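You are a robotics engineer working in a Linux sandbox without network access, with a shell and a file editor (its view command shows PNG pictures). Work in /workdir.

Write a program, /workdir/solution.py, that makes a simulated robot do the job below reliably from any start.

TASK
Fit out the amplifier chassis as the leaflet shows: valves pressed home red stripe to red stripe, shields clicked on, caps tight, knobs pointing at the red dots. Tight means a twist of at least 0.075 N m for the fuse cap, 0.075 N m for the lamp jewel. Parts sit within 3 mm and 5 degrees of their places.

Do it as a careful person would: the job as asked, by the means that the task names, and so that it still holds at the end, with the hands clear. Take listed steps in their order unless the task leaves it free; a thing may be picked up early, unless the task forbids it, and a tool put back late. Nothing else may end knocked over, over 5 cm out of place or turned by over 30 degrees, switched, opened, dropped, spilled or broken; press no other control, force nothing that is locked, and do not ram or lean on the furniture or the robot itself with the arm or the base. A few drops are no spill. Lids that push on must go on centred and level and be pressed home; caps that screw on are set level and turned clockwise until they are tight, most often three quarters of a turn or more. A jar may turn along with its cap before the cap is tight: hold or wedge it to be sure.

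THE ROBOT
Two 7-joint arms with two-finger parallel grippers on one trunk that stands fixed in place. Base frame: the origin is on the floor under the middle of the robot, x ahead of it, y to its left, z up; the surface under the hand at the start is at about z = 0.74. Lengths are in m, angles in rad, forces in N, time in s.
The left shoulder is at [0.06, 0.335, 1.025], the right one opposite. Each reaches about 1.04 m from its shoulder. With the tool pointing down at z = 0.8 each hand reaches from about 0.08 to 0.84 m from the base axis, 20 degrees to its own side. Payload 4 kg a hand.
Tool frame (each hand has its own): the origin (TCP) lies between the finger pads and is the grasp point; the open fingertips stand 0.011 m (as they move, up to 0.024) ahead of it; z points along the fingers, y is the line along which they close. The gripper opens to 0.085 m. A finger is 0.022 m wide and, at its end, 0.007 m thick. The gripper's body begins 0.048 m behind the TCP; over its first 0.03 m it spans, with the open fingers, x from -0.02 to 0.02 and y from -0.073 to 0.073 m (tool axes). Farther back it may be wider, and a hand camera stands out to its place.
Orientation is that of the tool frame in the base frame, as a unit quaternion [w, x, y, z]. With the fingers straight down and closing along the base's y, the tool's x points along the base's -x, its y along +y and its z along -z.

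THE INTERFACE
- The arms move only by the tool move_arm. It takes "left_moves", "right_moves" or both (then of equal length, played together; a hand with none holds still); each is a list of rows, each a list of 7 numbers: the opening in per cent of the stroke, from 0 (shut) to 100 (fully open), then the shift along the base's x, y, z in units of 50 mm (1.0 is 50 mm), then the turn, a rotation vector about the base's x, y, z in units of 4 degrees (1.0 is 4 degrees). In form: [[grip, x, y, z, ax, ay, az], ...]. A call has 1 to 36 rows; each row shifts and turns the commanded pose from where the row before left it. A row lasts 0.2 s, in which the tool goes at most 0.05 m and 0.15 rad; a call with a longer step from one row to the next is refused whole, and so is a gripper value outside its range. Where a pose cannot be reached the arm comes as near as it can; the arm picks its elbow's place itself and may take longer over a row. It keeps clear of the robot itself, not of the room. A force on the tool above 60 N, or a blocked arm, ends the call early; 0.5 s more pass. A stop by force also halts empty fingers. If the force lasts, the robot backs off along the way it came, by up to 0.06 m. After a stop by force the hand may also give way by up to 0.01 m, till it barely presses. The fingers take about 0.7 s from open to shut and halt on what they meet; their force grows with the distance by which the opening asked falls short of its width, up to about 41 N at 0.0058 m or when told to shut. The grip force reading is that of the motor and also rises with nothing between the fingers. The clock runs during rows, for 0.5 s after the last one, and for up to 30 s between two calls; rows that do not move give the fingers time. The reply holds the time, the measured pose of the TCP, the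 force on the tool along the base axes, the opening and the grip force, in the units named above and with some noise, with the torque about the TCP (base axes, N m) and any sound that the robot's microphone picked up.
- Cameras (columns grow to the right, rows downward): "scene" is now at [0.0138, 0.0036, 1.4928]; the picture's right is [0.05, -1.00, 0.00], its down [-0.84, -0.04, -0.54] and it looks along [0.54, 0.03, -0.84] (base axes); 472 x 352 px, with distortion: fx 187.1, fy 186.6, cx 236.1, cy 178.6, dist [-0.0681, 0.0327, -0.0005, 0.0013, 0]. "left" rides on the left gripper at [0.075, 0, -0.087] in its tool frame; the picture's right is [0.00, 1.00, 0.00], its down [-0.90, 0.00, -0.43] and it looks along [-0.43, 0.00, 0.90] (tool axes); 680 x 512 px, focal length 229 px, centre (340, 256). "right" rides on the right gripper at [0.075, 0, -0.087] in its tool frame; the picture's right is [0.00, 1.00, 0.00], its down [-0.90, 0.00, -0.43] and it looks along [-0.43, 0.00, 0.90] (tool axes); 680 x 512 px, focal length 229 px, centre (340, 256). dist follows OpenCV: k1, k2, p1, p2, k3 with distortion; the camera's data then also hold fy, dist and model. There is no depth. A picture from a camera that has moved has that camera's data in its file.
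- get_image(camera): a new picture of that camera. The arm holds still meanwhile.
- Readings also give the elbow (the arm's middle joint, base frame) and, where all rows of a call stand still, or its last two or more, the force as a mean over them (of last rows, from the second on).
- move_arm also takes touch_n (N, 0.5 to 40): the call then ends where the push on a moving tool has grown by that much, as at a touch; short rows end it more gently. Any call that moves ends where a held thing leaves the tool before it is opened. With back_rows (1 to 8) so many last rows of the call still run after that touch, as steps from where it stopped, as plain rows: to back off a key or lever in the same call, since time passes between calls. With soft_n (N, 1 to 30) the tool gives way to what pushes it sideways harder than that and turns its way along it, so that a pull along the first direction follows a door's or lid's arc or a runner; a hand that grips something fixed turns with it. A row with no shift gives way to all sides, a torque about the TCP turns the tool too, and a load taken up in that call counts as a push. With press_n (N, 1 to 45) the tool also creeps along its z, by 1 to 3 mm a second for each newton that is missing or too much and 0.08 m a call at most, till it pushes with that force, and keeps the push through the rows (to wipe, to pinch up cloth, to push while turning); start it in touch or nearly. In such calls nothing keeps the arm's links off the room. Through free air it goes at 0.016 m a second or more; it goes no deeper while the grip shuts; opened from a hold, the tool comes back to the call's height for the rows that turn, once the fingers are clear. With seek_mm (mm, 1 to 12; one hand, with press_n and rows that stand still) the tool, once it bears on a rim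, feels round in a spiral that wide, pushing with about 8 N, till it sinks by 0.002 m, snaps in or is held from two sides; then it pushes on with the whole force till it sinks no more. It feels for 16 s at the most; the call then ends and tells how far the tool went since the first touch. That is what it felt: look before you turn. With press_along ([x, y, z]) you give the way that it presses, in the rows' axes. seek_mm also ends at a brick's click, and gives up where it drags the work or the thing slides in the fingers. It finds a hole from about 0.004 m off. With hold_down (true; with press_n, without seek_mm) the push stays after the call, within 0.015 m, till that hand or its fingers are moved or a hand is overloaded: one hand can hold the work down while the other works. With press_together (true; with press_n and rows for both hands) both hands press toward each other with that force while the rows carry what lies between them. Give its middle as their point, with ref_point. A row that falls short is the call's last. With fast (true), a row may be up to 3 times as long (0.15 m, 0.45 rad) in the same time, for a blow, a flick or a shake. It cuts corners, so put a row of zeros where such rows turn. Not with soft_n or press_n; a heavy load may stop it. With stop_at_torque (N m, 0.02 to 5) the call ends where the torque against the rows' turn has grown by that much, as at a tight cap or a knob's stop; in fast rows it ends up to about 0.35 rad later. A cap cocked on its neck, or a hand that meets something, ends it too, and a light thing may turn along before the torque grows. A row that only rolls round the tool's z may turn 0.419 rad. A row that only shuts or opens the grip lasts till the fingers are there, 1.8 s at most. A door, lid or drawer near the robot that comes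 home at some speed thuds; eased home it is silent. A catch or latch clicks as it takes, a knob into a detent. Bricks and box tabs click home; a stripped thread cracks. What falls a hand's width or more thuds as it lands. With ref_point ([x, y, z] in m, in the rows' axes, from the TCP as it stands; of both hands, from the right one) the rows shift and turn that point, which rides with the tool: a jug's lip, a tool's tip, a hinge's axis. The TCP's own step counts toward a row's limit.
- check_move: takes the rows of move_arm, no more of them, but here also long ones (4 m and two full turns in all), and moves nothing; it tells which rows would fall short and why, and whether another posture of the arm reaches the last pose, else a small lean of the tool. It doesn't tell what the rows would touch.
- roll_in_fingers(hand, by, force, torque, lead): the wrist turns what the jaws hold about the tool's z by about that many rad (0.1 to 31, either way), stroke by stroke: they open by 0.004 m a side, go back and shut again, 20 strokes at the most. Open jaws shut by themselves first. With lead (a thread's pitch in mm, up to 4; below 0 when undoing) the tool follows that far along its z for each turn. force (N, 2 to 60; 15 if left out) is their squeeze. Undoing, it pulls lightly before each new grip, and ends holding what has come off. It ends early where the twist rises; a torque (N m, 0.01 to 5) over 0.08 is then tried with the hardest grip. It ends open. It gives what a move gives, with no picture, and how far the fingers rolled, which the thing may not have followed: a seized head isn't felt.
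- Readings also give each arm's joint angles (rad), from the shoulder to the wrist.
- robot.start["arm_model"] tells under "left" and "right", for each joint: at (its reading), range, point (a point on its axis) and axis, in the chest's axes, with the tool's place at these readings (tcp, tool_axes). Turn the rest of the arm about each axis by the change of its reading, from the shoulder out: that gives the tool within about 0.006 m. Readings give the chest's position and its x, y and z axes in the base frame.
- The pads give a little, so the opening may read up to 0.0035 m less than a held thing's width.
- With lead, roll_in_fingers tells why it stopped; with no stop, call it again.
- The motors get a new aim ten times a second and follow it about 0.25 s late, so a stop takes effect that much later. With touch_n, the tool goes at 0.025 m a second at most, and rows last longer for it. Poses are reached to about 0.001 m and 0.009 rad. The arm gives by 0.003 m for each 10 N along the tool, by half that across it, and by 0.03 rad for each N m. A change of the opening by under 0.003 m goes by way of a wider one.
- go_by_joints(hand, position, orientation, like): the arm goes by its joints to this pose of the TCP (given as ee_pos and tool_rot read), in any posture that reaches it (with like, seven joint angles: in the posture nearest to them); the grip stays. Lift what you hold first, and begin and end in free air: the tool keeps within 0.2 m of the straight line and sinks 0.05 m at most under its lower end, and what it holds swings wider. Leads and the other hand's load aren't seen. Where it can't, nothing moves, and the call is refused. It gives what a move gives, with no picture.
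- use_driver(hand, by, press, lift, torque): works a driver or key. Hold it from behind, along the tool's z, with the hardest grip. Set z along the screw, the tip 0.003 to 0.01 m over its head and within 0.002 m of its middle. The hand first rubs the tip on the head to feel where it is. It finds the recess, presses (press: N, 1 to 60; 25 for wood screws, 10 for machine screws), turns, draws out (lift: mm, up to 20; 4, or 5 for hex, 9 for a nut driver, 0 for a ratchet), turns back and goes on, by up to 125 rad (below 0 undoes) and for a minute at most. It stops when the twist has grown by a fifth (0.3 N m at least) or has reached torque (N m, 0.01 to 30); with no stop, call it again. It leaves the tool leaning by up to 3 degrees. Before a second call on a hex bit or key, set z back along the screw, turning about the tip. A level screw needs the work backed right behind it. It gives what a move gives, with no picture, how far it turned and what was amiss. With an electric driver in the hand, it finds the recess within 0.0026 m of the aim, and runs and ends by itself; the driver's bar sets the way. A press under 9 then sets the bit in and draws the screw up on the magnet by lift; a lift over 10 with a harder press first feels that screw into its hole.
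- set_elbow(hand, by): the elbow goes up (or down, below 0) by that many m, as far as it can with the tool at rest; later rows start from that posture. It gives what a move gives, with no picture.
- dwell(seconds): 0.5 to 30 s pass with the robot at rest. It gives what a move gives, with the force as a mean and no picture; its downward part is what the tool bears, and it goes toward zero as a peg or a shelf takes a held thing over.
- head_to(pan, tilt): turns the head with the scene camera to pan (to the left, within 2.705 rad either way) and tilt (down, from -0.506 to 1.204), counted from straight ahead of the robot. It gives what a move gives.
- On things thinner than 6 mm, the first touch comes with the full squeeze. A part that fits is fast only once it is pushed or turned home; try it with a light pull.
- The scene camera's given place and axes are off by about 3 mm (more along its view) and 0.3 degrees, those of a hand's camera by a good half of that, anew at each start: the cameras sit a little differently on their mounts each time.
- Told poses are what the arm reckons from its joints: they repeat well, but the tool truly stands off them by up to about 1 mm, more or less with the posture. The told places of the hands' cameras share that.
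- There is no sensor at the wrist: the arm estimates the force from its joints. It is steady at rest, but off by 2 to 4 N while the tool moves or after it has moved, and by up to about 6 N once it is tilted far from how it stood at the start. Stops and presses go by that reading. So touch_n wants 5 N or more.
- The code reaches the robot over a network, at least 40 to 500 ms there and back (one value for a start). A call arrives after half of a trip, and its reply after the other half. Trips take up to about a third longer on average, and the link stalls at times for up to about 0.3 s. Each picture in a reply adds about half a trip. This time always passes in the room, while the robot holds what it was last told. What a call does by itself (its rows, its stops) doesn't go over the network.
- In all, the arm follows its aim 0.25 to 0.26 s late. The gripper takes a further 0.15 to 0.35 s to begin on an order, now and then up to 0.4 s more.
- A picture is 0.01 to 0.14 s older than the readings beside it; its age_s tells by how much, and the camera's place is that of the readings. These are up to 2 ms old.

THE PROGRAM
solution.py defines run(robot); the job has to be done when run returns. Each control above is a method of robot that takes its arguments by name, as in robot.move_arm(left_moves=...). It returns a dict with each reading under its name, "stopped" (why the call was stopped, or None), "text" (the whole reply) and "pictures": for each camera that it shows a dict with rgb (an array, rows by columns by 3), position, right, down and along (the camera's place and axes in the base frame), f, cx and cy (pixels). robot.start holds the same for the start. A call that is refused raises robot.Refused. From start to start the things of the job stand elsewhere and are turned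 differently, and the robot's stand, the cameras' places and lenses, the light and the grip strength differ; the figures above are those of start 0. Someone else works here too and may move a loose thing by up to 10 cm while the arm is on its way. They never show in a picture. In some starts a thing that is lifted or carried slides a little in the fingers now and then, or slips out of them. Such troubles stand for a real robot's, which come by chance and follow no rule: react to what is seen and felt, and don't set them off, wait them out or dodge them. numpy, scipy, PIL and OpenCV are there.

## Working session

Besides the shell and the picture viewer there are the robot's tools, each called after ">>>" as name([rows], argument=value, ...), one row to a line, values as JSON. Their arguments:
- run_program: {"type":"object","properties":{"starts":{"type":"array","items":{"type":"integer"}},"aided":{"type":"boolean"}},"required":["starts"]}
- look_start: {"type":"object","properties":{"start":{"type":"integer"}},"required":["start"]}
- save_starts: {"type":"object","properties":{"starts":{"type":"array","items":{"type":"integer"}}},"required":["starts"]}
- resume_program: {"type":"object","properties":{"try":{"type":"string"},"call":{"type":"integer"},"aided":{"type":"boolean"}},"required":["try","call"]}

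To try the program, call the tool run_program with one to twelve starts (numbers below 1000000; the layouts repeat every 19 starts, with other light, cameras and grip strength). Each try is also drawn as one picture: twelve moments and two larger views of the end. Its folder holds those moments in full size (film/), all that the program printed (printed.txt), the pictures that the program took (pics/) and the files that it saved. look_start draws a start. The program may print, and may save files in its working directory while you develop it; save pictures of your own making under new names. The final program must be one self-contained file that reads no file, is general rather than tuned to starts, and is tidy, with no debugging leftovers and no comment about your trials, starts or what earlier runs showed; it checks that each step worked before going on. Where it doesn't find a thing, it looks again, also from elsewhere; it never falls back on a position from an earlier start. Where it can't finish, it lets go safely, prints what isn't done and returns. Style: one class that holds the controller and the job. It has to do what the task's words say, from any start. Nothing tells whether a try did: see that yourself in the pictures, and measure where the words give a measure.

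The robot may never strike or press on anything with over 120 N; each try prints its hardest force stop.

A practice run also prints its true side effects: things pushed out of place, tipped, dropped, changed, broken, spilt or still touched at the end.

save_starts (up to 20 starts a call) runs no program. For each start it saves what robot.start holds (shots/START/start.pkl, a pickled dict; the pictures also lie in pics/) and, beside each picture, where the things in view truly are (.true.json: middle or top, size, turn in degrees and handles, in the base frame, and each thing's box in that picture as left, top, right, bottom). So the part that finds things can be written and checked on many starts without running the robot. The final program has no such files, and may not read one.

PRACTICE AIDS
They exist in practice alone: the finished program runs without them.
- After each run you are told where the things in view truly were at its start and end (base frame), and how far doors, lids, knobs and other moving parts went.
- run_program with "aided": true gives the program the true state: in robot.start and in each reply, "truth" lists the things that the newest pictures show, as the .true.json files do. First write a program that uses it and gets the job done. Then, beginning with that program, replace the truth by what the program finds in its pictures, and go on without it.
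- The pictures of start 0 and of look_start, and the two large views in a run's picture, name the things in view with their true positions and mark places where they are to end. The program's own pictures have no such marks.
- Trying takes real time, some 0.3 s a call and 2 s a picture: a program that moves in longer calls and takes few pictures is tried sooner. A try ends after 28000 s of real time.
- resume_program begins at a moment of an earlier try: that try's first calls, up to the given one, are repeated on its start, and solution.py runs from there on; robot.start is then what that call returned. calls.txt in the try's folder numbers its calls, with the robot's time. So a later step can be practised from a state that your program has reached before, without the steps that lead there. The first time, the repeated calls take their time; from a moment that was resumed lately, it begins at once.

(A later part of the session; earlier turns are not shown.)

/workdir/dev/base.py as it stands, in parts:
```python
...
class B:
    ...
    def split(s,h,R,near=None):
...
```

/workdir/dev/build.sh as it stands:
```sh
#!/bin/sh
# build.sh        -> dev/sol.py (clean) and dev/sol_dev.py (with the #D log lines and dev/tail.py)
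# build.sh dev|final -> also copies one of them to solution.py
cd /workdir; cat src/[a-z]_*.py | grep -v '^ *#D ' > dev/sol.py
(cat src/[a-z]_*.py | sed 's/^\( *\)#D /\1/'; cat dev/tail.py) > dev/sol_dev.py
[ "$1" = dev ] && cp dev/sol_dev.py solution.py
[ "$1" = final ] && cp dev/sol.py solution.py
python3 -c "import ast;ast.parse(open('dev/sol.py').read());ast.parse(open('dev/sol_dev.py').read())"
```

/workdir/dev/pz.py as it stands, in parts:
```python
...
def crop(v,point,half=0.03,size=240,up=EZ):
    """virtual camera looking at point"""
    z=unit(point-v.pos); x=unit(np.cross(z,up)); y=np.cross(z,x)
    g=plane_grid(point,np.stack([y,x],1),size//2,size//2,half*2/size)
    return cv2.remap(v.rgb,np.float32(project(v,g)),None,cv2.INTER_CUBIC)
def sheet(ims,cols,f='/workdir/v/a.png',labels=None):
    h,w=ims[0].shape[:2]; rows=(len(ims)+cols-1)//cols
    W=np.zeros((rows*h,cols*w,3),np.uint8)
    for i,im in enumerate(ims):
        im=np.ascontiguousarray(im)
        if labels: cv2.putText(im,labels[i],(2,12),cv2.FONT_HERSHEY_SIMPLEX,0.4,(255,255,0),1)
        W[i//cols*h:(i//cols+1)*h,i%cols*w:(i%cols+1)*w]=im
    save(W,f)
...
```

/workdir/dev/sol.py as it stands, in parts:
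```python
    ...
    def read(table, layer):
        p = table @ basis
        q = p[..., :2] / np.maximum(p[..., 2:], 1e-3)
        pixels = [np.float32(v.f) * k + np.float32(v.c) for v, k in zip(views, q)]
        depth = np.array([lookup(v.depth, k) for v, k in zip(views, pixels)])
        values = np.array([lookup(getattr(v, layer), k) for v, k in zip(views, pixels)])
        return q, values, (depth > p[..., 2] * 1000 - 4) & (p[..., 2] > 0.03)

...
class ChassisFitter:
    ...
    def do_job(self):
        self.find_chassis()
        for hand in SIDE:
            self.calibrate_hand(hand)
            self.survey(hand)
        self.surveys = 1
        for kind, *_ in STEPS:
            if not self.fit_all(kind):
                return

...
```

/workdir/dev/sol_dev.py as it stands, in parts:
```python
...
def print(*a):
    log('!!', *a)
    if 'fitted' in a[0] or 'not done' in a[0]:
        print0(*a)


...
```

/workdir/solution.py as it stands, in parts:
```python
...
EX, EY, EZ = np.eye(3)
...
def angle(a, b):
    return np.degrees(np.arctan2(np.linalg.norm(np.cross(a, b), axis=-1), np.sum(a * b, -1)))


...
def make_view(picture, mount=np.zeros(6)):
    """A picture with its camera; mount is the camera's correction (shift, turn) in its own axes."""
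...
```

>>> run_program(starts=[760,761,762,763,764,765,766,767,768])

```text
start 760: the program ran to its end; ended at 1318 s after 829 calls; force stops 0; side effects: none; picture: runs/042_start760/film.png
truly, at the start (base frame, m): fuse middle [0.36, 0.288, 0.76], turned -96.0 degrees; pilot bulb middle [0.331, 0.006, 0.753], turned -172.0 degrees; fuse cap middle [0.329, -0.244, 0.749], turned -155.0 degrees; lamp jewel middle [0.387, -0.133, 0.751], turned 12.0 degrees; small valve middle [0.471, 0.223, 0.782], turned -131.0 degrees; small valve middle [0.419, 0.281, 0.782], turned -36.0 degrees; small valve middle [0.413, 0.23, 0.782], turned -76.0 degrees; valve shield middle [0.728, -0.268, 0.773], turned -94.0 degrees; valve shield middle [0.617, -0.303, 0.773], turned 28.0 degrees; valve shield middle [0.612, -0.249, 0.773], turned 105.0 degrees; power valve middle [0.65, 0.306, 0.781], turned -165.0 degrees; power valve middle [0.528, 0.217, 0.787], turned -151.0 degrees; rectifier valve middle [0.476, 0.275, 0.794], turned -71.0 degrees; amplifier knob middle [0.489, -0.204, 0.748], turned -55.0 degrees; amplifier knob middle [0.534, -0.195, 0.748], turned -132.0 degrees; amplifier knob middle [0.422, -0.249, 0.748], turned -169.0 degrees
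truly, at the end (base frame, m): fuse cap middle [0.457, -0.123, 0.823], turned -171.0 degrees; lamp jewel middle [0.457, -0.073, 0.818], turned -30.0 degrees; valve shield middle [0.515, 0.124, 0.83], turned 106.0 degrees; valve shield middle [0.515, 0.079, 0.83], turned -81.0 degrees; valve shield middle [0.515, 0.034, 0.83], turned -75.0 degrees; power valve middle [0.515, -0.069, 0.838], turned -89.0 degrees; power valve middle [0.515, -0.019, 0.838], turned -90.0 degrees; rectifier valve middle [0.515, -0.123, 0.845], turned -91.0 degrees; amplifier knob middle [0.457, 0.025, 0.807], turned -90.0 degrees; amplifier knob middle [0.457, -0.021, 0.807], turned -89.0 degrees; amplifier knob middle [0.457, 0.117, 0.807], turned -89.0 degrees; amplifier knob middle [0.457, 0.071, 0.807], turned -89.0 degrees; tuning button middle [0.377, -0.568, 0.744], turned -75.0 degrees; machine head middle [0.423, -0.628, 0.746], turned -82.0 degrees; machine head middle [0.423, -0.699, 0.746], turned -100.0 degrees; tuning button middle [0.376, -0.506, 0.744], turned -90.0 degrees
all parts are fitted

start 761: the program ran to its end; ended at 1883 s after 927 calls; force stops 0; side effects: none; picture: runs/042_start761/film.png
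truly, at the start (base frame, m): fuse middle [0.413, 0.322, 0.76], turned -96.0 degrees; pilot bulb middle [0.356, 0.273, 0.753], turned 149.0 degrees; fuse cap middle [0.437, -0.18, 0.749], turned 176.0 degrees; lamp jewel middle [0.348, -0.042, 0.751], turned -131.0 degrees; small valve middle [0.524, 0.259, 0.782], turned -131.0 degrees; small valve middle [0.449, 0.412, 0.769], turned 25.0 degrees; small valve middle [0.418, 0.206, 0.75], turned 145.0 degrees; valve shield middle [0.612, -0.19, 0.773], turned 95.0 degrees; valve shield middle [0.664, -0.244, 0.773], turned 19.0 degrees; valve shield middle [0.555, -0.158, 0.773], turned -92.0 degrees; power valve middle [0.658, 0.307, 0.781], turned -53.0 degrees; power valve middle [0.582, 0.253, 0.787], turned -151.0 degrees; rectifier valve middle [0.53, 0.311, 0.794], turned -71.0 degrees; amplifier knob middle [0.401, -0.08, 0.748], turned -18.0 degrees; amplifier knob middle [0.552, -0.259, 0.748], turned -167.0 degrees; amplifier knob middle [0.351, -0.089, 0.748], turned -44.0 degrees
truly, at the end (base frame, m): fuse cap middle [0.457, -0.072, 0.823], turned -29.0 degrees; lamp jewel middle [0.457, -0.022, 0.818], turned -26.0 degrees; small valve middle [0.515, 0.085, 0.83], turned -90.0 degrees; valve shield middle [0.515, 0.13, 0.83], turned -106.0 degrees; valve shield middle [0.515, 0.085, 0.83], turned 169.0 degrees; valve shield middle [0.515, 0.175, 0.83], turned -3.0 degrees; power valve middle [0.516, 0.032, 0.838], turned -90.0 degrees; power valve middle [0.515, -0.018, 0.838], turned -93.0 degrees; rectifier valve middle [0.515, -0.072, 0.845], turned -90.0 degrees; amplifier knob middle [0.457, 0.076, 0.807], turned -90.0 degrees; amplifier knob middle [0.457, 0.03, 0.807], turned -90.0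 degrees; amplifier knob middle [0.457, 0.168, 0.807], turned -90.0 degrees; amplifier knob middle [0.457, 0.122, 0.807], turned -90.0 degrees; machine head middle [0.423, -0.649, 0.746], turned -100.0 degrees; machine head middle [0.423, -0.578, 0.746], turned -82.0 degrees; black power lead middle [0.365, 0.533, 0.743]
knob: the knob is not plain to see
all parts are fitted

start 762: the program ran to its end; ended at 1544 s after 913 calls; force stops 0; side effects: none; picture: runs/042_start762/film.png
truly, at the start (base frame, m): fuse middle [0.325, 0.266, 0.76], turned -90.0 degrees; pilot bulb middle [0.276, 0.204, 0.745], turned -92.0 degrees; fuse cap middle [0.284, -0.095, 0.749], turned -84.0 degrees; lamp jewel middle [0.291, -0.264, 0.751], turned -1.0 degrees; small valve middle [0.448, 0.179, 0.769], turned -2.0 degrees; small valve middle [0.401, 0.365, 0.769], turned -86.0 degrees; small valve middle [0.384, 0.214, 0.782], turned -70.0 degrees; valve shield middle [0.505, -0.184, 0.773], turned -91.0 degrees; valve shield middle [0.516, -0.301, 0.773], turned 90.0 degrees; valve shield middle [0.47, -0.239, 0.773], turned -89.0 degrees; power valve middle [0.64, 0.244, 0.781], turned 95.0 degrees; power valve middle [0.5, 0.214, 0.787], turned -145.0 degrees; rectifier valve middle [0.436, 0.316, 0.757], turned -92.0 degrees; amplifier knob middle [0.405, -0.225, 0.748], turned 114.0 degrees; amplifier knob middle [0.306, -0.212, 0.748], turned -144.0 degrees; amplifier knob middle [0.35, -0.224, 0.748], turned -8.0 degrees
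truly, at the end (base frame, m): fuse cap middle [0.357, -0.122, 0.823], turned -129.0 degrees; lamp jewel middle [0.357, -0.072, 0.818], turned 28.0 degrees; valve shield middle [0.415, 0.08, 0.83], turned -140.0 degrees; valve shield middle [0.415, 0.035, 0.83], turned 70.0 degrees; valve shield middle [0.415, 0.125, 0.83], turned -129.0 degrees; power valve middle [0.415, -0.018, 0.838], turned -89.0 degrees; power valve middle [0.415, -0.068, 0.838], turned -90.0 degrees; rectifier valve middle [0.415, -0.122, 0.845], turned -89.0 degrees; amplifier knob middle [0.357, 0.072, 0.807], turned -89.0 degrees; amplifier knob middle [0.357, -0.02, 0.807], turned -90.0 degrees; amplifier knob middle [0.357, 0.118, 0.807], turned -90.0 degrees; amplifier knob middle [0.357, 0.026, 0.807], turned -89.0 degrees; machine head middle [0.323, -0.628, 0.746], turned -82.0 degrees; pedalboard middle [0.491, 0.584, 0.779], turned -90.0 degrees; machine head middle [0.323, -0.699, 0.746], turned -100.0 degrees; tuning button middle [0.277, -0.568, 0.744], turned -75.0 degrees
all parts are fitted

start 763: the program ran to its end; ended at 1440 s after 854 calls; force stops 0; side effects: none; picture: runs/042_start763/film.png
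truly, at the start (base frame, m): fuse middle [0.34, 0.211, 0.76], turned -90.0 degrees; pilot bulb middle [0.328, 0.259, 0.745], turned -160.0 degrees; fuse cap middle [0.31, -0.181, 0.749], turned 154.0 degrees; lamp jewel middle [0.33, -0.026, 0.751], turned -141.0 degrees; small valve middle [0.456, 0.158, 0.782], turned -125.0 degrees; small valve middle [0.371, 0.246, 0.769], turned 110.0 degrees; small valve middle [0.398, 0.159, 0.782], turned -70.0 degrees; valve shield middle [0.513, -0.284, 0.773], turned -101.0 degrees; valve shield middle [0.572, -0.357, 0.773], turned -77.0 degrees; valve shield middle [0.559, -0.278, 0.773], turned -176.0 degrees; power valve middle [0.631, 0.235, 0.781], turned -94.0 degrees; power valve middle [0.514, 0.158, 0.787], turned -145.0 degrees; rectifier valve middle [0.426, 0.278, 0.758], turned 110.0 degrees; amplifier knob middle [0.418, -0.269, 0.748], turned -66.0 degrees; amplifier knob middle [0.467, -0.309, 0.748], turned 96.0 degrees; amplifier knob middle [0.368, -0.245, 0.748], turned -13.0 degrees
truly, at the end (base frame, m): fuse middle [0.34, 0.211, 0.76], turned -90.0 degrees; pilot bulb middle [0.407, -0.122, 0.81], turned -56.0 degrees; fuse cap middle [0.31, -0.181, 0.749], turned 154.0 degrees; lamp jewel middle [0.33, -0.026, 0.751], turned -141.0 degrees; small valve middle [0.456, 0.158, 0.782], turned -125.0 degrees; small valve middle [0.371, 0.246, 0.769], turned 110.0 degrees; small valve middle [0.398, 0.159, 0.782], turned -70.0 degrees; valve shield middle [0.513, -0.284, 0.773], turned -101.0 degrees; valve shield middle [0.572, -0.357, 0.773], turned -77.0 degrees; valve shield middle [0.559, -0.278, 0.773], turned -176.0 degrees; power valve middle [0.631, 0.235, 0.781], turned -94.0 degrees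; power valve middle [0.514, 0.158, 0.787], turned -145.0 degrees; rectifier valve middle [0.426, 0.278, 0.758], turned 110.0 degrees; amplifier knob middle [0.418, -0.269, 0.748], turned -66.0 degrees; amplifier knob middle [0.467, -0.309, 0.748], turned 96.0 degrees; amplifier knob middle [0.296, -0.286, 0.748], turned -10.0 degrees
fuse: the fuse is not plain to see
fuse: the fuse is not plain to see
fuse: the fuse is not plain to see
fuse: the fuse is not there
fuse: the fuse is not there
fuse: the fuse is not plain to see
fuse: the fuse is not there
fuse: the fuse is not there
fuse: the fuse is not plain to see
fuse: the fuse is not there
fuse: the fuse is not there
fuse: the fuse is not plain to see
fuse: the fuse is not there
fuse: the fuse is not there
fuse: the fuse is not there
not done: fuse, jewel, fuse cap, small valve, shield, power valve, rectifier, knob

start 764: the program ran to its end; ended at 1239 s after 776 calls; force stops 0; side effects: none; picture: runs/042_start764/film.png
truly, at the start (base frame, m): fuse middle [0.351, 0.277, 0.76], turned -92.0 degrees; pilot bulb middle [0.353, 0.34, 0.753], turned -61.0 degrees; fuse cap middle [0.455, -0.222, 0.749], turned 98.0 degrees; lamp jewel middle [0.339, -0.328, 0.751], turned 18.0 degrees; small valve middle [0.466, 0.222, 0.782], turned -127.0 degrees; small valve middle [0.448, 0.338, 0.769], turned -35.0 degrees; small valve middle [0.408, 0.224, 0.782], turned -72.0 degrees; valve shield middle [0.562, -0.217, 0.773], turned -88.0 degrees; valve shield middle [0.543, -0.303, 0.773], turned 48.0 degrees; valve shield middle [0.513, -0.195, 0.773], turned -114.0 degrees; power valve middle [0.526, 0.272, 0.787], turned -52.0 degrees; power valve middle [0.524, 0.22, 0.787],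 turned -147.0 degrees; rectifier valve middle [0.468, 0.274, 0.794], turned -67.0 degrees; amplifier knob middle [0.513, -0.25, 0.748], turned 91.0 degrees; amplifier knob middle [0.48, -0.288, 0.748], turned 1.0 degrees; amplifier knob middle [0.293, -0.179, 0.748], turned -179.0 degrees
truly, at the end (base frame, m): fuse cap middle [0.407, -0.122, 0.823], turned 2.0 degrees; lamp jewel middle [0.407, -0.072, 0.818], turned -154.0 degrees; valve shield middle [0.465, 0.08, 0.83], turned -39.0 degrees; valve shield middle [0.465, 0.035, 0.83], turned 178.0 degrees; valve shield middle [0.465, 0.125, 0.83], turned -143.0 degrees; power valve middle [0.465, -0.018, 0.838], turned -90.0 degrees; power valve middle [0.465, -0.068, 0.838], turned -91.0 degrees; rectifier valve middle [0.465, -0.122, 0.845], turned -90.0 degrees; amplifier knob middle [0.407, 0.026, 0.807], turned -91.0 degrees; amplifier knob middle [0.407, -0.02, 0.807], turned -91.0 degrees; amplifier knob middle [0.407, 0.072, 0.807], turned -89.0 degrees; amplifier knob middle [0.407, 0.118, 0.807], turned -91.0 degrees; machine head middle [0.373, -0.628, 0.746], turned -82.0 degrees; tuning button middle [0.327, -0.568, 0.744], turned -75.0 degrees; machine head middle [0.373, -0.699, 0.746], turned -100.0 degrees; tuning button middle [0.326, -0.506, 0.744], turned -90.0 degrees
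all parts are fitted

start 765: the program ran to its end; ended at 1554 s after 887 calls; force stops 0; side effects: none; picture: runs/042_start765/film.png
truly, at the start (base frame, m): fuse middle [0.391, 0.255, 0.76], turned -88.0 degrees; pilot bulb middle [0.32, 0.058, 0.753], turned 34.0 degrees; fuse cap middle [0.35, -0.116, 0.749], turned -40.0 degrees; lamp jewel middle [0.383, 0.109, 0.751], turned -14.0 degrees; small valve middle [0.509, 0.206, 0.782], turned -123.0 degrees; small valve middle [0.487, 0.352, 0.769], turned 36.0 degrees; small valve middle [0.451, 0.205, 0.782], turned -68.0 degrees; valve shield middle [0.694, -0.253, 0.773], turned 67.0 degrees; valve shield middle [0.627, -0.256, 0.773], turned -70.0 degrees; valve shield middle [0.574, -0.207, 0.773], turned -95.0 degrees; power valve middle [0.649, 0.253, 0.755], turned 82.0 degrees; power valve middle [0.567, 0.208, 0.787], turned -143.0 degrees; rectifier valve middle [0.727, 0.342, 0.757], turned -127.0 degrees; amplifier knob middle [0.507, -0.223, 0.748], turned -75.0 degrees; amplifier knob middle [0.403, -0.294, 0.748], turned 105.0 degrees; amplifier knob middle [0.459, -0.2, 0.748], turned 33.0 degrees
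truly, at the end (base frame, m): fuse cap middle [0.457, -0.122, 0.823], turned -42.0 degrees; lamp jewel middle [0.457, -0.072, 0.818], turned 170.0 degrees; valve shield middle [0.515, 0.125, 0.83], turned -84.0 degrees; valve shield middle [0.515, 0.08, 0.83], turned 110.0 degrees; valve shield middle [0.515, 0.035, 0.83], turned 115.0 degrees; power valve middle [0.515, -0.018, 0.838], turned -88.0 degrees; power valve middle [0.516, -0.068, 0.838], turned -90.0 degrees; rectifier valve middle [0.516, -0.122, 0.845], turned -90.0 degrees; amplifier knob middle [0.457, 0.026, 0.807], turned -90.0 degrees; amplifier knob middle [0.457, 0.072, 0.807], turned -90.0 degrees; amplifier knob middle [0.457, 0.118, 0.807], turned -90.0 degrees; amplifier knob middle [0.457, -0.02, 0.807], turned -90.0 degrees; tuning button middle [0.377, -0.568, 0.744], turned -75.0 degrees; machine head middle [0.423, -0.628, 0.746], turned -82.0 degrees; machine head middle [0.423, -0.699, 0.746], turned -100.0 degrees; tuning button middle [0.376, -0.506, 0.744], turned -90.0 degrees
all parts are fitted

start 766: the program ran to its end; ended at 1407 s after 829 calls; force stops 0; side effects: none; picture: runs/042_start766/film.png
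truly, at the start (base frame, m): fuse middle [0.351, 0.249, 0.76], turned -89.0 degrees; pilot bulb middle [0.452, 0.349, 0.753], turned -38.0 degrees; fuse cap middle [0.331, -0.181, 0.749], turned 33.0 degrees; lamp jewel middle [0.282, -0.347, 0.751], turned 86.0 degrees; small valve middle [0.468, 0.199, 0.782], turned -124.0 degrees; small valve middle [0.435, 0.313, 0.769], turned 149.0 degrees; small valve middle [0.41, 0.198, 0.782], turned -69.0 degrees; valve shield middle [0.564, -0.212, 0.773], turned -101.0 degrees; valve shield middle [0.551, -0.287, 0.773], turned -85.0 degrees; valve shield middle [0.517, -0.199, 0.773], turned -94.0 degrees; power valve middle [0.607, 0.282, 0.781], turned -152.0 degrees; power valve middle [0.526, 0.199, 0.787], turned -144.0 degrees; rectifier valve middle [0.468, 0.251, 0.794], turned -64.0 degrees; amplifier knob middle [0.469, -0.221, 0.748], turned -118.0 degrees; amplifier knob middle [0.449, -0.303, 0.748], turned -122.0 degrees; amplifier knob middle [0.329, -0.101, 0.748], turned -8.0 degrees
truly, at the end (base frame, m): fuse cap middle [0.407, -0.122, 0.823], turned -164.0 degrees; lamp jewel middle [0.407, -0.072, 0.818], turned -34.0 degrees; valve shield middle [0.465, 0.08, 0.83], turned -152.0 degrees; valve shield middle [0.465, 0.035, 0.83], turned -95.0 degrees; valve shield middle [0.465, 0.125, 0.83], turned -3.0 degrees; power valve middle [0.465, -0.068, 0.838], turned -90.0 degrees; power valve middle [0.465, -0.018, 0.838], turned -92.0 degrees; rectifier valve middle [0.465, -0.122, 0.845], turned -90.0 degrees; amplifier knob middle [0.407, 0.026, 0.807], turned -90.0 degrees; amplifier knob middle [0.407, -0.02, 0.807], turned -90.0 degrees; amplifier knob middle [0.407, 0.072, 0.807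], turned -91.0 degrees; amplifier knob middle [0.407, 0.118, 0.807], turned -90.0 degrees; machine head middle [0.373, -0.628, 0.746], turned -82.0 degrees; tuning button middle [0.327, -0.567, 0.744], turned -75.0 degrees; machine head middle [0.373, -0.699, 0.746], turned -100.0 degrees; tuning button middle [0.326, -0.506, 0.744], turned -90.0 degrees
all parts are fitted

start 767: the program ran to its end; ended at 1632 s after 931 calls; force stops 0; side effects: none; picture: runs/042_start767/film.png
truly, at the start (base frame, m): fuse middle [0.34, 0.26, 0.76], turned -92.0 degrees; pilot bulb middle [0.539, 0.338, 0.745], turned 97.0 degrees; fuse cap middle [0.287, -0.153, 0.749], turned 112.0 degrees; lamp jewel middle [0.65, -0.3, 0.751], turned -8.0 degrees; small valve middle [0.455, 0.204, 0.782], turned -127.0 degrees; small valve middle [0.399, 0.258, 0.782], turned -32.0 degrees; small valve middle [0.397, 0.206, 0.782], turned -72.0 degrees; valve shield middle [0.554, -0.205, 0.773], turned -96.0 degrees; valve shield middle [0.525, -0.288, 0.773], turned 108.0 degrees; valve shield middle [0.508, -0.19, 0.773], turned -92.0 degrees; power valve middle [0.665, 0.295, 0.781], turned -53.0 degrees; power valve middle [0.513, 0.202, 0.787], turned -147.0 degrees; rectifier valve middle [0.48, 0.325, 0.757], turned 113.0 degrees; amplifier knob middle [0.325, -0.083, 0.748], turned -67.0 degrees; amplifier knob middle [0.476, -0.254, 0.748], turned -18.0 degrees; amplifier knob middle [0.383, -0.206, 0.748], turned -75.0 degrees
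truly, at the end (base frame, m): fuse cap middle [0.407, -0.122, 0.823], turned -134.0 degrees; lamp jewel middle [0.407, -0.072, 0.818], turned -174.0 degrees; valve shield middle [0.465, 0.035, 0.83], turned -76.0 degrees; valve shield middle [0.465, 0.08, 0.83], turned 58.0 degrees; valve shield middle [0.465, 0.125, 0.83], turned -62.0 degrees; power valve middle [0.464, -0.018, 0.838], turned -89.0 degrees; power valve middle [0.465, -0.068, 0.838], turned -90.0 degrees; rectifier valve middle [0.465, -0.122, 0.845], turned -89.0 degrees; amplifier knob middle [0.407, 0.072, 0.807], turned -90.0 degrees; amplifier knob middle [0.407, -0.02, 0.807], turned -90.0 degrees; amplifier knob middle [0.407, 0.118, 0.807], turned -89.0 degrees; amplifier knob middle [0.407, 0.026, 0.807], turned -89.0 degrees; machine head middle [0.373, -0.628, 0.746], turned -82.0 degrees; tuning button middle [0.327, -0.568, 0.744], turned -75.0 degrees; machine head middle [0.373, -0.699, 0.746], turned -100.0 degrees; tuning button middle [0.326, -0.506, 0.744], turned -90.0 degrees
all parts are fitted

start 768: the program ran to its end; ended at 1753 s after 923 calls; force stops 0; side effects: none; picture: runs/042_start768/film.png
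truly, at the start (base frame, m): pilot bulb middle [0.262, -0.056, 0.753], turned -112.0 degrees; fuse cap middle [0.269, -0.28, 0.749], turned -83.0 degrees; lamp jewel middle [0.236, -0.143, 0.751], turned 154.0 degrees; small valve middle [0.442, 0.164, 0.782], turned -125.0 degrees; small valve middle [0.31, 0.295, 0.751], turned -156.0 degrees; small valve middle [0.384, 0.164, 0.782], turned -70.0 degrees; valve shield middle [0.516, -0.259, 0.773], turned 171.0 degrees; valve shield middle [0.501, -0.319, 0.773], turned -57.0 degrees; valve shield middle [0.464, -0.263, 0.773], turned -95.0 degrees; power valve middle [0.625, 0.238, 0.781], turned 155.0 degrees; power valve middle [0.5, 0.164, 0.787], turned -145.0 degrees; rectifier valve middle [0.442, 0.216, 0.794], turned -65.0 degrees; amplifier knob middle [0.298, -0.161, 0.748], turned -78.0 degrees; amplifier knob middle [0.446, -0.329, 0.748], turned 49.0 degrees; amplifier knob middle [0.329, -0.251, 0.748], turned -90.0 degrees; amplifier knob middle [0.339, -0.342, 0.748], turned -58.0 degrees
truly, at the end (base frame, m): fuse cap middle [0.357, -0.172, 0.823], turned -117.0 degrees; lamp jewel middle [0.357, -0.122, 0.818], turned -59.0 degrees; small valve middle [0.415, -0.015, 0.83], turned -89.0 degrees; valve shield middle [0.415, 0.03, 0.83], turned -9.0 degrees; valve shield middle [0.415, -0.015, 0.83], turned -127.0 degrees; valve shield middle [0.415, 0.075, 0.83], turned 25.0 degrees; power valve middle [0.415, -0.068, 0.838], turned -90.0 degrees; power valve middle [0.415, -0.118, 0.838], turned -90.0 degrees; rectifier valve middle [0.415, -0.172, 0.845], turned -90.0 degrees; amplifier knob middle [0.357, 0.022, 0.807], turned -91.0 degrees; amplifier knob middle [0.357, -0.07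, 0.807], turned -90.0 degrees; amplifier knob middle [0.357, 0.068, 0.807], turned -90.0 degrees; amplifier knob middle [0.357, -0.024, 0.807], turned -90.0 degrees; machine head middle [0.323, -0.678, 0.746], turned -82.0 degrees; tuning button middle [0.277, -0.618, 0.744], turned -75.0 degrees; tuning button middle [0.276, -0.556, 0.744], turned -90.0 degrees
knob: the knob is not there
all parts are fitted
```

```bash
cd /workdir; ls runs/042_start763/pics | wc -l; cat runs/042_start763/pics/$(ls runs/042_start763/pics | grep left.json | sed -n 10p) | cut -c1-600; sed -n 227,428p solution.py
```

```text
526
{"position": [0.4856, 0.2699, 1.0097], "right": [1.0, 0.0022, 0.0026], "down": [0.0008, -0.9033, 0.429], "along": [0.0032, -0.429, -0.9033], "f": 228.9, "cx": 340.0, "cy": 256.0, "age_s": 0.093}
# ---------------------------------------------------------------- the parts

def shape(length, sides=(), rims=(), bore=None, dome=None, bands=(), faces=()):
    """Probe points of a turned part, in mm from its foot, for its outline and for its materials.

    A point's five numbers go with (top, axis, toward the camera, sideways, up the picture). Its six weights go
    with (always, seen from the side, from above, from below, top rim in sight, foot rim in sight).
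    """
    points, tangents, weights = [], [], []
    for s0, s1, r0, r1 in sides:
        n = int(np.clip((s1 - s0) / 4, 2, 8))
        for t, y in product((np.arange(n) + 0.5) / n, (-1, 1)):
            points.append((s0 + t * (s1 - s0), 0, y * (r0 + t * (r1 - r0)), 0))
            tangents.append((s1 - s0, 0, y * (r1 - r0), 0))
            weights.append(np.array([0, 1, 0, 0, 0, 0]) * (s1 - s0) / n)
    for s, r, facing in rims:
        n = 16 if r > 6 else 8
        for phi in (np.arange(n) + 0.5) * 2 * np.pi / n:
            x, y = np.cos(phi), np.sin(phi)
            if x > 0 or facing:
                points.append((s, r * x, r * y, 0))
                tangents.append((0, -y, x, 0))
                weight = [0, 1, facing > 0, facing < 0, 0, 0] if x > 0 else [0, 0, 0, 0, facing > 0, facing < 0]
                weights.append(np.array(weight) * 5 * r / n)
    for phi in np.arange(12) * np.pi / 6 if bore else ():
        points.append((0, bore * np.cos(phi), bore * np.sin(phi), 0))
        tangents.append((0, -np.sin(phi), np.cos(phi), 0))
        weights.append(np.array([0, 0, 0, 1, 0, 0]) * bore)
    patches = []
    if dome:
        s, r, height, material = dome
        for phi in (np.arange(10) + 0.5) * np.pi / 10:
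            y, z = np.cos(phi), np.sin(phi)
            points.append((s, 0, r * y, r * z))
            tangents.append((0, 0, -z, y))
            weights.append(np.array([1, 0, 0, 0, 0, 0]) * np.pi * r / 10)
        spots = [(s + 0.6 * height, 0, 0.6 * r * y, 0) for y in (-1, 0, 1)]
        spots += [(s + 0.3 * height, 0.5 * r, 0.4 * r * y, 0) for y in (-1, 1)]
        spots += [(s, 0, 0.3 * r * y, 0.7 * r) for y in (-1, 1)]
        patches.append((material, spots, [0.6, 0, 0.4, -0.6, 0, 0]))
    for s0, s1, r, material in bands:
        spots = [(s0 + t * (s1 - s0), r * np.cos(phi), r * np.sin(phi), 0)
                 for t in (0.2, 0.5, 0.8) for phi in (-0.7, 0, 0.7)]
        patches.append((material, spots, [0, 1, 0, 0, 0, 0]))
    for s, r, material in faces:
        spots = [(s, r * np.cos(phi), r * np.sin(phi), 0) for phi in np.arange(8) * np.pi / 4]
        patches.append((material, spots, [0, 0, s > 0, s == 0, 0, 0]))

    def table(rows, first):
        rows = (np.array(rows, float) - [first * length, 0, 0, 0]) * MM
        return np.column_stack([np.full(len(rows), first), rows]).astype(np.float32)

    return Record(points=table(points, 1), tangents=table(tangents, 0), weights=np.array(weights, np.float32),
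                  patches=[(m, table(spots, 1), np.array(w, np.float32)) for m, spots, w in patches],
                  squash=dome[2] / dome[1] if dome else 1)


# Ranges of brightness, red/green, green/blue and local contrast.
MATERIALS = {
    'mirror': ((-0.6, 0.9), (-0.2, -0.08), (-0.4, -0.2), (0.04, 1)),
    'plate': ((-0.9, -0.25), (-0.18, -0.08), (-0.32, -0.2), (0, 1)),
    'black': ((-3, -0.8), (-0.2, 0.06), (-0.36, 0.1), (0, 1)),
    'red': ((-1, 0), (0.5, 1.3), (-0.4, 0.1), (0, 1)),
    'brown': ((-1.3, -0.3), (0.18, 0.55), (-0.2, 0.12), (0, 1)),
    'brass': ((-1, 0.3), (0.03, 0.35), (0.25, 1.3), (0, 1)),
    'white': ((0.1, 1), (-0.28, -0.09), (-0.44, -0.2), (0, 1)),
    'nickel': ((-0.1, 1), (-0.2, -0.08), (-0.4, -0.17), (0, 1)),
    'ceramic': ((-0.8, 0.9), (-0.18, -0.1), (-0.32, -0.19), (0, 1)),
    'cream': ((0.15, 0.9), (-0.14, -0.08), (-0.19, -0.11), (0, 1)),
    'pale': ((-0.5, 0.9), (-0.18, -0.05), (-0.3, -0.08), (0, 1)),
    'bench': ((-1.2, 0.6), (-0.04, 0.06), (-0.07, 0.12), (0, 0.03)),
    'rack': ((-1.2, -0.4), (-0.2, -0.13), (-0.37, -0.25), (0, 1)),
    'grey': ((-0.5, 0.9), (-0.19, -0.11), (-0.35, -0.2), (0, 1)),
}
SHAPES = {
    'fuse': dict(length=32, sides=[(0, 32, 3.2, 3.2)], rims=[(32, 3.1, 1), (25.6, 3.2, 0), (6.4, 3.2, 0), (0, 3.1, -1)],
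                 bands=[(7, 25, 3, 'ceramic')], faces=[(32, 1.3, 'nickel')]),
    'bulb': dict(length=27, sides=[(0, 12, 4.5, 4.5), (13, 22, 4.8, 5.2)],
                 rims=[(27, 3.2, 1), (12.3, 4.5, 0), (0.3, 4.3, -1)],
                 dome=(22, 5.1, 5, 'pale'), bands=[(1, 11, 4.5, 'brass'), (14, 23, 5, 'pale')]),
    'fuse cap': dict(length=18, sides=[(1, 17, 8.8, 8.8)], rims=[(17.8, 8.2, 1), (0.8, 8.5, -1)],
                     bands=[(1, 17, 9, 'black')], faces=[(18, 5, 'black'), (0, 6, 'black')]),
    'jewel': dict(length=22, sides=[(0, 12, 10.3, 10.3), (13, 17, 8, 8)], rims=[(12.5, 8.5, 0), (0, 10, -1)], bore=5.7,
                  dome=(15, 8.2, 7.5, 'red'), bands=[(13, 18, 8, 'red')]),
    'knob': dict(length=17, sides=[(3, 17, 10.1, 9.2)], rims=[(17, 9, 1), (0, 10.8, -1)], bore=3.1,
                 bands=[(2, 16, 9.5, 'pale')], faces=[(17, 5, 'cream')]),
    'shield': dict(length=67, sides=[(0, 64, 14, 14)], rims=[(66.6, 13.1, 1), (66.6, 5.6, 1), (0, 14, -1)],
                   bands=[(5, 62, 14, 'pale')], faces=[(67, 9.7, 'grey'), (67, 3, 'black')]),
    'small valve': dict(length=58, sides=[(9, 45, 10.7, 10.7), (19, 37, 7.3, 7.3)],
                        rims=[(45.8, 10.3, 0), (18.5, 7.5, 0), (10, 10.3, -1)],
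                        dome=(46, 10.3, 8.5, 'mirror'), bands=[(19, 37, 7, 'plate')]),
    'power valve': dict(length=82, sides=[(14, 34, 15.6, 15.6), (35, 69, 14.5, 14.5)],
                        rims=[(69.5, 14.5, 0), (34, 15, 0), (14, 15.6, -1)],
                        dome=(71, 14.5, 12.5, 'mirror'), bands=[(15, 33, 15.5, 'black'), (48, 66, 9, 'plate')]),
    'rectifier': dict(length=96, sides=[(14, 34, 15.6, 15.6), (40, 85, 18, 18)],
                      rims=[(85.5, 17.9, 0), (34, 15.5, 0), (14, 15.6, -1)],
                      dome=(86, 17.9, 11.5, 'mirror'), bands=[(15, 33, 15.5, 'brown'), (48, 79, 11, 'plate')]),
    'thumb nut': dict(length=10, sides=[(1, 9, 8.8, 8.8)], rims=[(9.5, 8.4, 1), (0.5, 8.5, -1)],
                      bands=[(1, 9, 9, 'black')], faces=[(10, 6, 'black')]),
}
# The score of a clear sighting.
CLEAR = {'fuse': 1.45, 'bulb': 1.35, 'fuse cap': 1.55, 'jewel': 1.4, 'knob': 1.48, 'shield': 1.5, 'small valve': 1.12,
         'power valve': 1.2, 'rectifier': 1.0, 'thumb nut': 1.55}
# Points (height over the foot, radius, slope of the surface in degrees) of the red stripe or the knob's pointer.
BASE_STRIPE = [(s, 15.8, 0) for s in range(17, 33, 3)]
SOCKET_STRIPE = [(s, 16.2, 0) for s in (3, 5, 7, 9)]
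MARK = {'small valve': [(s, 10.8, 0) for s in range(12, 46, 4)]
                       + [(47.5, 10.6, 15), (49.7, 9.7, 30), (51.7, 8.3, 45), (52.9, 7, 55), (53.8, 5.5, 60)],
        'power valve': BASE_STRIPE + [(73.3, 15.2, 20), (75.5, 14.3, 30), (77.5, 13.1, 35), (79.4, 11.6, 45),
                                      (81, 9.8, 55), (81.7, 8, 70), (82.2, 6.2, 75)],
        'rectifier': BASE_STRIPE + [(88.1, 18.6, 20), (90.1, 17.6, 30), (92, 16.1, 40), (93.6, 14.1, 50),
                                    (95.1, 11.9, 65), (95.7, 9.6, 80), (96, 7.4, 80)],
        'knob': [(17, r, 90) for r in np.arange(1.2, 8.5, 0.8)]}
# How far above the bench (mm) the foot of a part is when it stands in its hole of the rack.
IN_RACK = {'fuse': 4, 'bulb': 8, 'small valve': 13, 'power valve': 6, 'rectifier': 6}
# What draws the eye to each kind: material, size (mm) and depths under the top (mm) at which it may show.
CUES = {
    'fuse': [('nickel', 3, (0, 10, 16))],
    'bulb': [('white', 4, (4,)), ('brass', 4, (21,))],
    'fuse cap': [('black', 8, (7,))],
    'thumb nut': [('black', 8, (4,))],
    'jewel': [('red', 7, (6,))],
    'knob': [('cream', 8, (1, 8, 16))],
    'shield': [('black', 5, (0,)), ('grey', 12, (2, 18, 34, 50)), ('nickel', 8, (18, 34, 50))],
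    'small valve': [('mirror', 9, (9,)), ('plate', 8, (28,))],
    'power valve': [('mirror', 12, (9,)), ('black', 13, (58,))],
    'rectifier': [('mirror', 12, (9,)), ('brown', 13, (71,))],
}
# What tells a part's foot from its top where the outline does not: pins or a bore.
FEET = {'small valve': dict(sides=[(1, 6, 5, 5), (1, 6, 2, 2)]), 'fuse cap': dict(bore=3.5)}
MODELS = {kind: shape(**spec) for kind, spec in SHAPES.items()}
MODELS |= {kind + ' foot': shape(SHAPES[kind]['length'], **spec) for kind, spec in FEET.items()}


def rate(views, kind, tops, axes, coarse=False):
    """How well the outline, and how well the materials, of a part in these poses fit the views."""
    model = MODELS[kind]
    pos, rot = np.array([v.pos for v in views]), np.array([v.axes for v in views])
    top, axis = (tops - pos[:, None]) @ rot, axes @ rot
    eye = -unit(top)
    cos = np.sum(eye * axis, -1, keepdims=True)
    sin = np.sqrt(np.maximum(1 - cos * cos, 0))
    toward = unit(eye - cos * axis)
    upward = (sin * axis - cos * toward) * np.hypot(model.squash * sin, cos)
    basis = np.stack([top, axis, toward, np.cross(axis, toward), upward], 2).astype(np.float32)
    aspect = np.concatenate([np.ones_like(cos), sin, np.maximum(cos, 0), np.maximum(-cos, 0),
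                             ramp(cos, -0.1, 0.1), ramp(-cos, -0.1, 0.1)], -1).astype(np.float32)

    def read(table, layer):
        p = table @ basis
        q = p[..., :2] / np.maximum(p[..., 2:], 1e-3)
        pixels = [np.float32(v.f) * k + np.float32(v.c) for v, k in zip(views, q)]
        depth = np.array([lookup(v.depth, k) for v, k in zip(views, pixels)])
        values = np.array([lookup(getattr(v, layer), k) for v, k in zip(views, pixels)])
        return q, values, (depth > p[..., 2] * 1000 - 4) & (p[..., 2] > 0.03)

    q, e, seen = read(model.points, 'edges')
    e = e[..., 2 * coarse:2 * coarse + 2] - np.float32(128)
    t = model.tangents @ basis
    tx, ty = t[..., 0] - q[..., 0] * t[..., 2], t[..., 1] - q[..., 1] * t[..., 2]
    edge = (e[..., 0] * (ty * ty - tx * tx) - e[..., 1] * 2 * tx * ty) / (tx * tx + ty * ty + 1e-20) / 60
    weight = aspect @ model.weights.T
    weight /= weight.sum(-1, keepdims=True) + 1e-6
    outline = (edge * weight * seen).sum((0, 2)) / ((weight * seen).sum((0, 2)) + 0.3)
    total, amount = 0, 0.3
    for material, table, weight in model.patches:
        _, colour, seen = read(table, 'colour')
        weight = seen * np.maximum(aspect @ weight, 0)[..., None] / len(table)
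        total = total + (likeness(colour, MATERIALS[material]) * weight).sum((0, 2))
        amount = amount + weight.sum((0, 2))
    return outline, total / amount


def length_of(kind):
    return SHAPES[kind]['length'] * MM


def radius_of(kind):
    return max(side[2] for side in SHAPES[kind]['sides']) * MM


def is_long(kind):
    return length_of(kind) > 0.05


def is_squat(kind):
    return length_of(kind) < 0.025


def middle_of(part):
    return part.top - part.axis * length_of(part.kind) / 2


def lowest(kind, tops, axes):
    spec = SHAPES[kind]
    rings = [(s, r) for s0, s1, r0, r1 in spec['sides'] for s, r in ((s0, r0), (s1, r1))] + [(0, 4), (spec['length'], 2)]
    s, radius = np.array(rings).T * MM
    up = axes[..., 2:]
    return (tops[..., 2:] + (s - length_of(kind)) * up - radius * np.sqrt(np.maximum(1 - up * up, 0))).min(-1)


def balls(kind, tops, axes):
```

```bash
cd /workdir/dev; cat > q83.py <<'EOF'
from pz import *
import json
from PIL import Image
run='042_start763'; P=np.array([0.34,0.211,0.765])
def load(f):
    j=json.load(open(f)); j['rgb']=np.array(Image.open(f[:-5]+'.png').convert('RGB')); return j
if __name__=='__main__':
    ims=[];lab=[]
    for f in sorted(glob.glob(f'/workdir/runs/{run}/pics/*_left.json')+glob.glob(f'/workdir/runs/{run}/pics/*_right.json'),key=lambda f:int(os.path.basename(f).split('_')[0])):
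        j=json.load(open(f)); d=P-np.array(j['position'])
        if np.linalg.norm(d)<0.24 and angle(d,np.array(j['along']))<45:
            v=make_view(load(f),np.zeros(6)); ims.append(crop(v,P,0.03,200,EZ)); lab.append(os.path.basename(f)[:-5]+' %.2f'%np.linalg.norm(d))
    print(len(ims)); sheet(ims[:30],6,labels=lab)
EOF
python3 q83.py; sed -n '/^def settle/,/^def refit/p' ../solution.py; sed -n '/^def find_parts/,/^def strongest/p' ../solution.py; grep -n "def trust" -A3 ../solution.py; sed -n '/def pick_up/,/def wants_push/p' ../solution.py
```

```text
17
def settle(views, part, solids):
    """Fit the part as leaning freely, and as standing or lying on what is under it, which is likelier.

    A squat part looks much alike from all sides, so it is tried in every way that it can rest.
    """
    kind, half = part.kind, length_of(part.kind) / 2
    ends = (1, -1) if part.axis[2] < 0.75 else (1,)
    frees = [polish(views, kind, middle_of(part), end * part.axis, solids, 'free') for end in ends]
    frees.append(polish(views, kind, middle_of(part), part.axis, solids, 'free', (0.8, 0.4, 0.2)))
    free = max(frees, key=lambda p: appeal(views, p))
    middle, rests, squat = middle_of(free), [], is_squat(kind)
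    levels = [BENCH_Z] + [b.centre[2] + b.half[2] for b in solids
                          if b.axes[2, 2] > 0.99 and box_gap(b, np.array([*middle[:2], b.centre[2]])) < 0.003]
    if free.axis[2] > 0.75:
        if kind in IN_RACK and any(b.name == 'rack' and box_gap(b, free.top - 1.8 * half * EZ) < 0.01 for b in solids):
            rests.append(([*free.top[:2], BENCH_Z + IN_RACK[kind] * MM + half], EZ, 'slide', 0.1 if is_long(kind) else 0.2))
        rests += [([*free.top[:2], z + half], EZ, 'slide', 0.1) for z in levels]
    if free.axis[2] < -0.75 or squat:
        rests += [([*middle[:2], z + half], axis, 'slide', bonus) for z in levels for axis, bonus in ((-EZ, 0.05), (EZ, 0.1))]
    if abs(free.axis[2]) < 0.6 or squat:
        rests += [([*middle[:2], z + radius_of(kind)], turn(EZ, bearing(free.axis) + degrees) @ EX, 'swivel', 0.08)
                  for z in levels for degrees in range(0, 360, 45 if squat else 180)]
    fits = [free]
    for start, axis, freedom, bonus in rests:
        if abs(start[2] - middle[2]) < 0.008:
            fits.append(polish(views, kind, np.array(start), axis, solids, freedom))
            fits[-1].score += bonus
    free.score -= 0.12 * (half < 0.02)
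    return max(fits, key=lambda p: appeal(views, p))


def refit(views, part, solids, hinges, most):
def find_parts(views, kinds, solids, barred, low, high, count):
    """The poses of these kinds that the views support between low and high, outside of what is barred."""
    cues = cue_points(views, {c[:2] for kind in kinds for c in CUES[kind]}, solids + barred, np.array(low), high, 5 * count)
    found = []
    for kind in kinds:
        guesses = []
        for material, size, depths in CUES[kind]:
            axes = np.tile(DIRECTIONS, (len(depths), 1))
            for point in cues[material, size]:
                near = best_views(views, point, 7)
                tops = point + axes * np.repeat(depths, len(DIRECTIONS))[:, None] * MM
                sunk = np.maximum(BENCH_Z - lowest(kind, tops, axes), 0)
                tops[:, 2] += sunk
                able = np.flatnonzero(sunk < 0.012)
                if len(near) < 2 or not len(able):
                    continue
                score = merit(near[:5], kind, tops[able], axes[able], [b for b in solids if box_gap(b, point) < 0.1], True)
                for group in (abs(axes[able, 2]) > 0.99, abs(axes[able, 2]) < 0.99):
                    k = np.where(group, score, -9).argmax()
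                    if group[k] and score[k] > 0.3:
                        guesses.append((score[k], near, Record(kind=kind, top=tops[able[k]], axis=axes[able[k]])))
        fits = []
        for _, near, guess in sorted(guesses, key=lambda g: -g[0])[:2 * count]:
            freedom = 'free' if abs(guess.axis[2]) < 0.99 else 'shift'
            fit = polish(near, kind, middle_of(guess), guess.axis, solids, freedom, (3, 1.5))
            fits.append((fit, near))
        kept = []
        for fit, near in sorted(fits, key=lambda f: -f[0].score):
            if len(kept) < count and fit.score > 0.5 and not any(
                    np.linalg.norm(fit.top - p.top) < 0.006 and angle(fit.axis, p.axis) < 25 for p in kept):
                kept.append(settle(near, fit, solids))
        found += kept
    return found


def strongest(parts):
628:def trust(part):
629-    return part.score / CLEAR[part.kind]
630-
631-
    def pick_up(self, kind):
        parts = [p for p in self.loose if p.kind == kind and self.doubts_about(p) < (3 if trust(p) > 0.75 else 1)]
        parts = sorted(parts, key=lambda p: 0.1 * self.doubts_about(p) - trust(p))[:len(self.open_sites(kind))]
        if not parts:
            self.doubts = []
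            for hand in SIDE:
                self.survey(hand)
            self.surveys += 1
            return
        sure = [p for p in parts if trust(p) > 0.8] or parts[:1]
        plan = self.plan_grip(SIDE, [p for p in sure if self.is_astray(p)] or sure, blind=True)
        part, views = self.inspect(plan.hand, plan.part) if plan else self.inspect(nearer_hand(sure[0].top), sure[0])
        plan = self.plan_grip(SIDE, [part], tried=self.detours)
        push = self.plan_push(part) if self.wants_push(part, plan) else None
        if not plan and not push:
            plan = self.plan_grip(SIDE, [part], holds=pinches)
        if plan and not push:
            return self.take(plan, views)
        self.note_miss(part)
        if push:
            self.push_out(*push)
        else:
            self.clear_round(part)

    def wants_push(self, part, plan):
```

View /workdir/v/a.png

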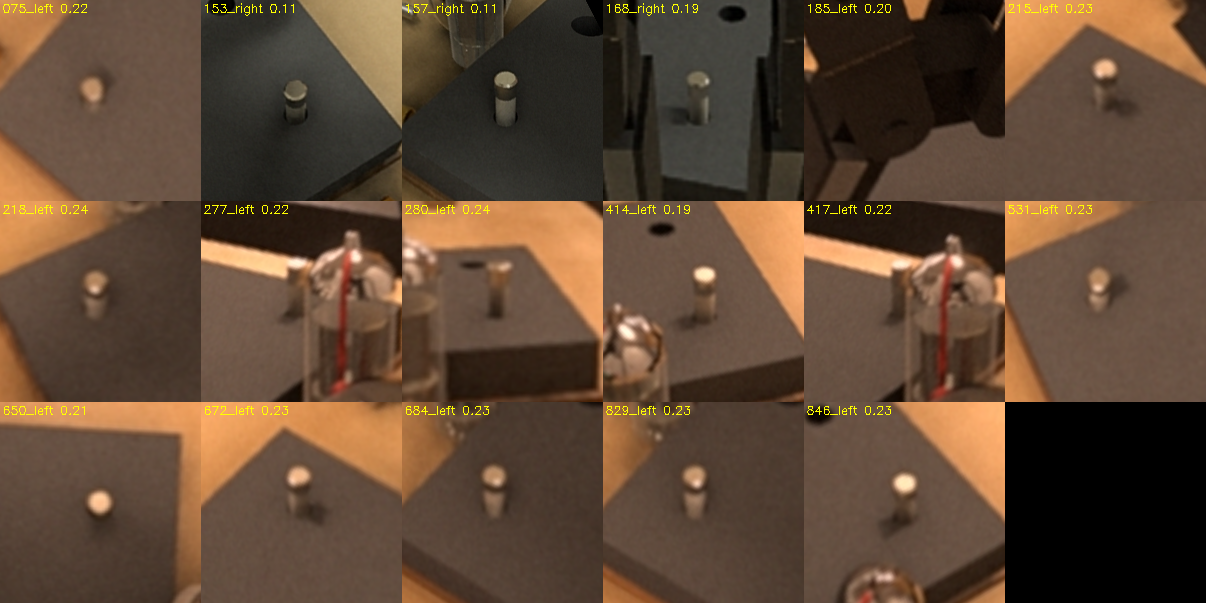

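```bash
cd /workdir; sh dev/build.sh dev; python3 - <<'EOF'
s=open('/workdir/solution.py').read()
a="        self.surveys = 1\n"
assert s.count(a)==1
open('/workdir/solution.py','w').write(s.replace(a,a+"        return\n"))
EOF
sed -n '/^def develop/,/^def likeness/p' dev/sol.py; sed -n '/^def likeness/,/^# ---/p' dev/sol.py;  sed -n '/^def best_views/,/^def find_parts/p' dev/sol.py
```

```text
def develop(view, boxes, hidden, bench_colour):
    """Add the maps that the part finder reads; colours are taken relative to the bench's."""
    view.hidden = hidden
    bench = set_depth(view, boxes)
    light = np.log(blur(view.rgb.astype(np.float32), 0.6) + 8)
    colour = light @ np.array([[1 / 3, 1, 0], [1 / 3, -1, 1], [1 / 3, 0, -1]], np.float32)
    wood = colour[bench & (colour[..., 2] > 0.25) & (colour[..., 1] > 0.08)][::7]
    view.bench_colour = np.median(wood, 0) if len(wood) > 500 else bench_colour
    colour -= view.bench_colour
    level = np.exp(colour[..., 0] / 2)
    busy = blur(np.minimum(abs(level - blur(level, 2)), 0.12), 1.5)
    view.colour = np.clip(np.dstack([colour * [50, 100, 100] + 128, busy * 2000]) + 0.5, 0, 255).astype(np.uint8)
    shade = np.dstack([2 * level, 1.2 * colour[..., 1] * level, 1.2 * colour[..., 2] * level])
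    maps = []
    for sigma, floor in ((0.6, 0.02), (2.0, 0.01)):
        gy, gx = np.gradient(blur(shade, sigma), axis=(0, 1))
        xx, yy, xy = (gx * gx).sum(2), (gy * gy).sum(2), (gx * gy).sum(2)
        strength = np.sqrt(xx + yy) + 1e-6
        scale = 60 / strength / (blur(strength, 1.5 + sigma) + floor)
        maps += [(xx - yy) * scale, 2 * xy * scale]
    view.edges = np.clip(np.dstack(maps) + 128.5, 0, 255).astype(np.uint8)
    return view


def channels(colour):
    """Brightness, red against green, green against blue (log ratios to the bench's) and local contrast."""
    c = colour.astype(np.float32)
    return (c[..., 0] - 128) / 50, (c[..., 1] - 128) / 100, (c[..., 2] - 128) / 100, c[..., 3] / 2000


def likeness(colour, ranges):
def likeness(colour, ranges):
    """How well the colours fit a material, from 0 to 1."""
    levels = channels(np.arange(256)[:, None].repeat(4, 1))
    fit = 1
    for k, (level, (low, high), soft) in enumerate(zip(levels, ranges, (0.2, 0.05, 0.06, 0.015))):
        fit = fit * np.exp(-((level - np.clip(level, low, high)) / soft) ** 2)[colour[..., k]]
    return fit


# ---------------------------------------------------------------- the parts
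def best_views(views, point, count):
    """The nearest views that show the point."""
    shown = [v for v in views
             if lookup(v.depth, project(v, point[None, None]))[0, 0] * MM > (point - v.pos) @ v.axes[:, 2] - 0.01 > 0]
    return sorted(shown, key=lambda v: np.linalg.norm(v.pos - point))[:count]


def shares(views, materials, low, high, step):
    """For each cell (z, x, y) of a grid and each material: the share of the views that show it there."""
    xs, ys, zs = (np.arange(a, b + step / 2, step, dtype=np.float32) for a, b in zip(low, high))
    total = np.zeros((len(zs), len(xs), len(ys), len(materials)), np.float32)
    amount = np.full(total.shape[:3], 0.5, np.float32)
    for v in views:
        maps = np.dstack([cv2.convertScaleAbs(blur(likeness(v.colour, MATERIALS[m]), 1), alpha=255) for m in materials])
        rot, f, c = np.float32(v.axes), np.float32(v.f), np.float32(v.c)
        flat = xs[:, None, None] * rot[0] + ys[:, None] * rot[1] - np.float32(v.pos @ v.axes)
        for k, z in enumerate(zs):
            p = flat + z * rot[2]
            pixels = p[..., :2] / np.maximum(p[..., 2:], 1e-3) * f + c
            weight = (lookup(v.depth, pixels) > p[..., 2] * 1000 - 3) * ramp(p[..., 2], 0.45, 0.25) * (p[..., 2] > 0.04)
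            total[k] += lookup(maps, pixels).reshape(total.shape[1:]) * weight[..., None]
            amount[k] += weight
    total /= 255 * amount[..., None]
    return total, amount


def cue_points(views, cues, taken, low, high, count):
    """For each (material, size): the free places between low and high where the views agree on such a blob."""
    step = 0.003
    materials = sorted({m for m, _ in cues})
    share, _ = shares(views, materials, low, high, step)
    found = {}
    for material, size in cues:
        sigma = size * MM / step
        blob = np.array([blur(s, 0.5 * sigma) - 0.8 * blur(s, 1.4 * sigma) for s in share[..., materials.index(material)]])
        k, i, j = np.nonzero((blob > 0.06) & (blob == maximum_filter(blob, (5, 2 * int(sigma) + 1, 2 * int(sigma) + 1))))
        points = (low + np.column_stack([i, j, k]) * step)[np.argsort(-blob[k, i, j])]
        for thing in taken:
            points = points[gap_to(thing, points) > (-0.002 if getattr(thing, 'name', '') == 'rack' else 0.002)]
        found[material, size] = points[:count]
    return found


DIRECTIONS = np.array([turn(EZ, 360 * k / n) @ turn(EY, tilt) @ EZ
                       for tilt, n in ((0, 1), (20, 8), (40, 14), (65, 20), (90, 24), (115, 20), (140, 14), (180, 1))
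                       for k in range(n)])


def find_parts(views, kinds, solids, barred, low, high, count):
```

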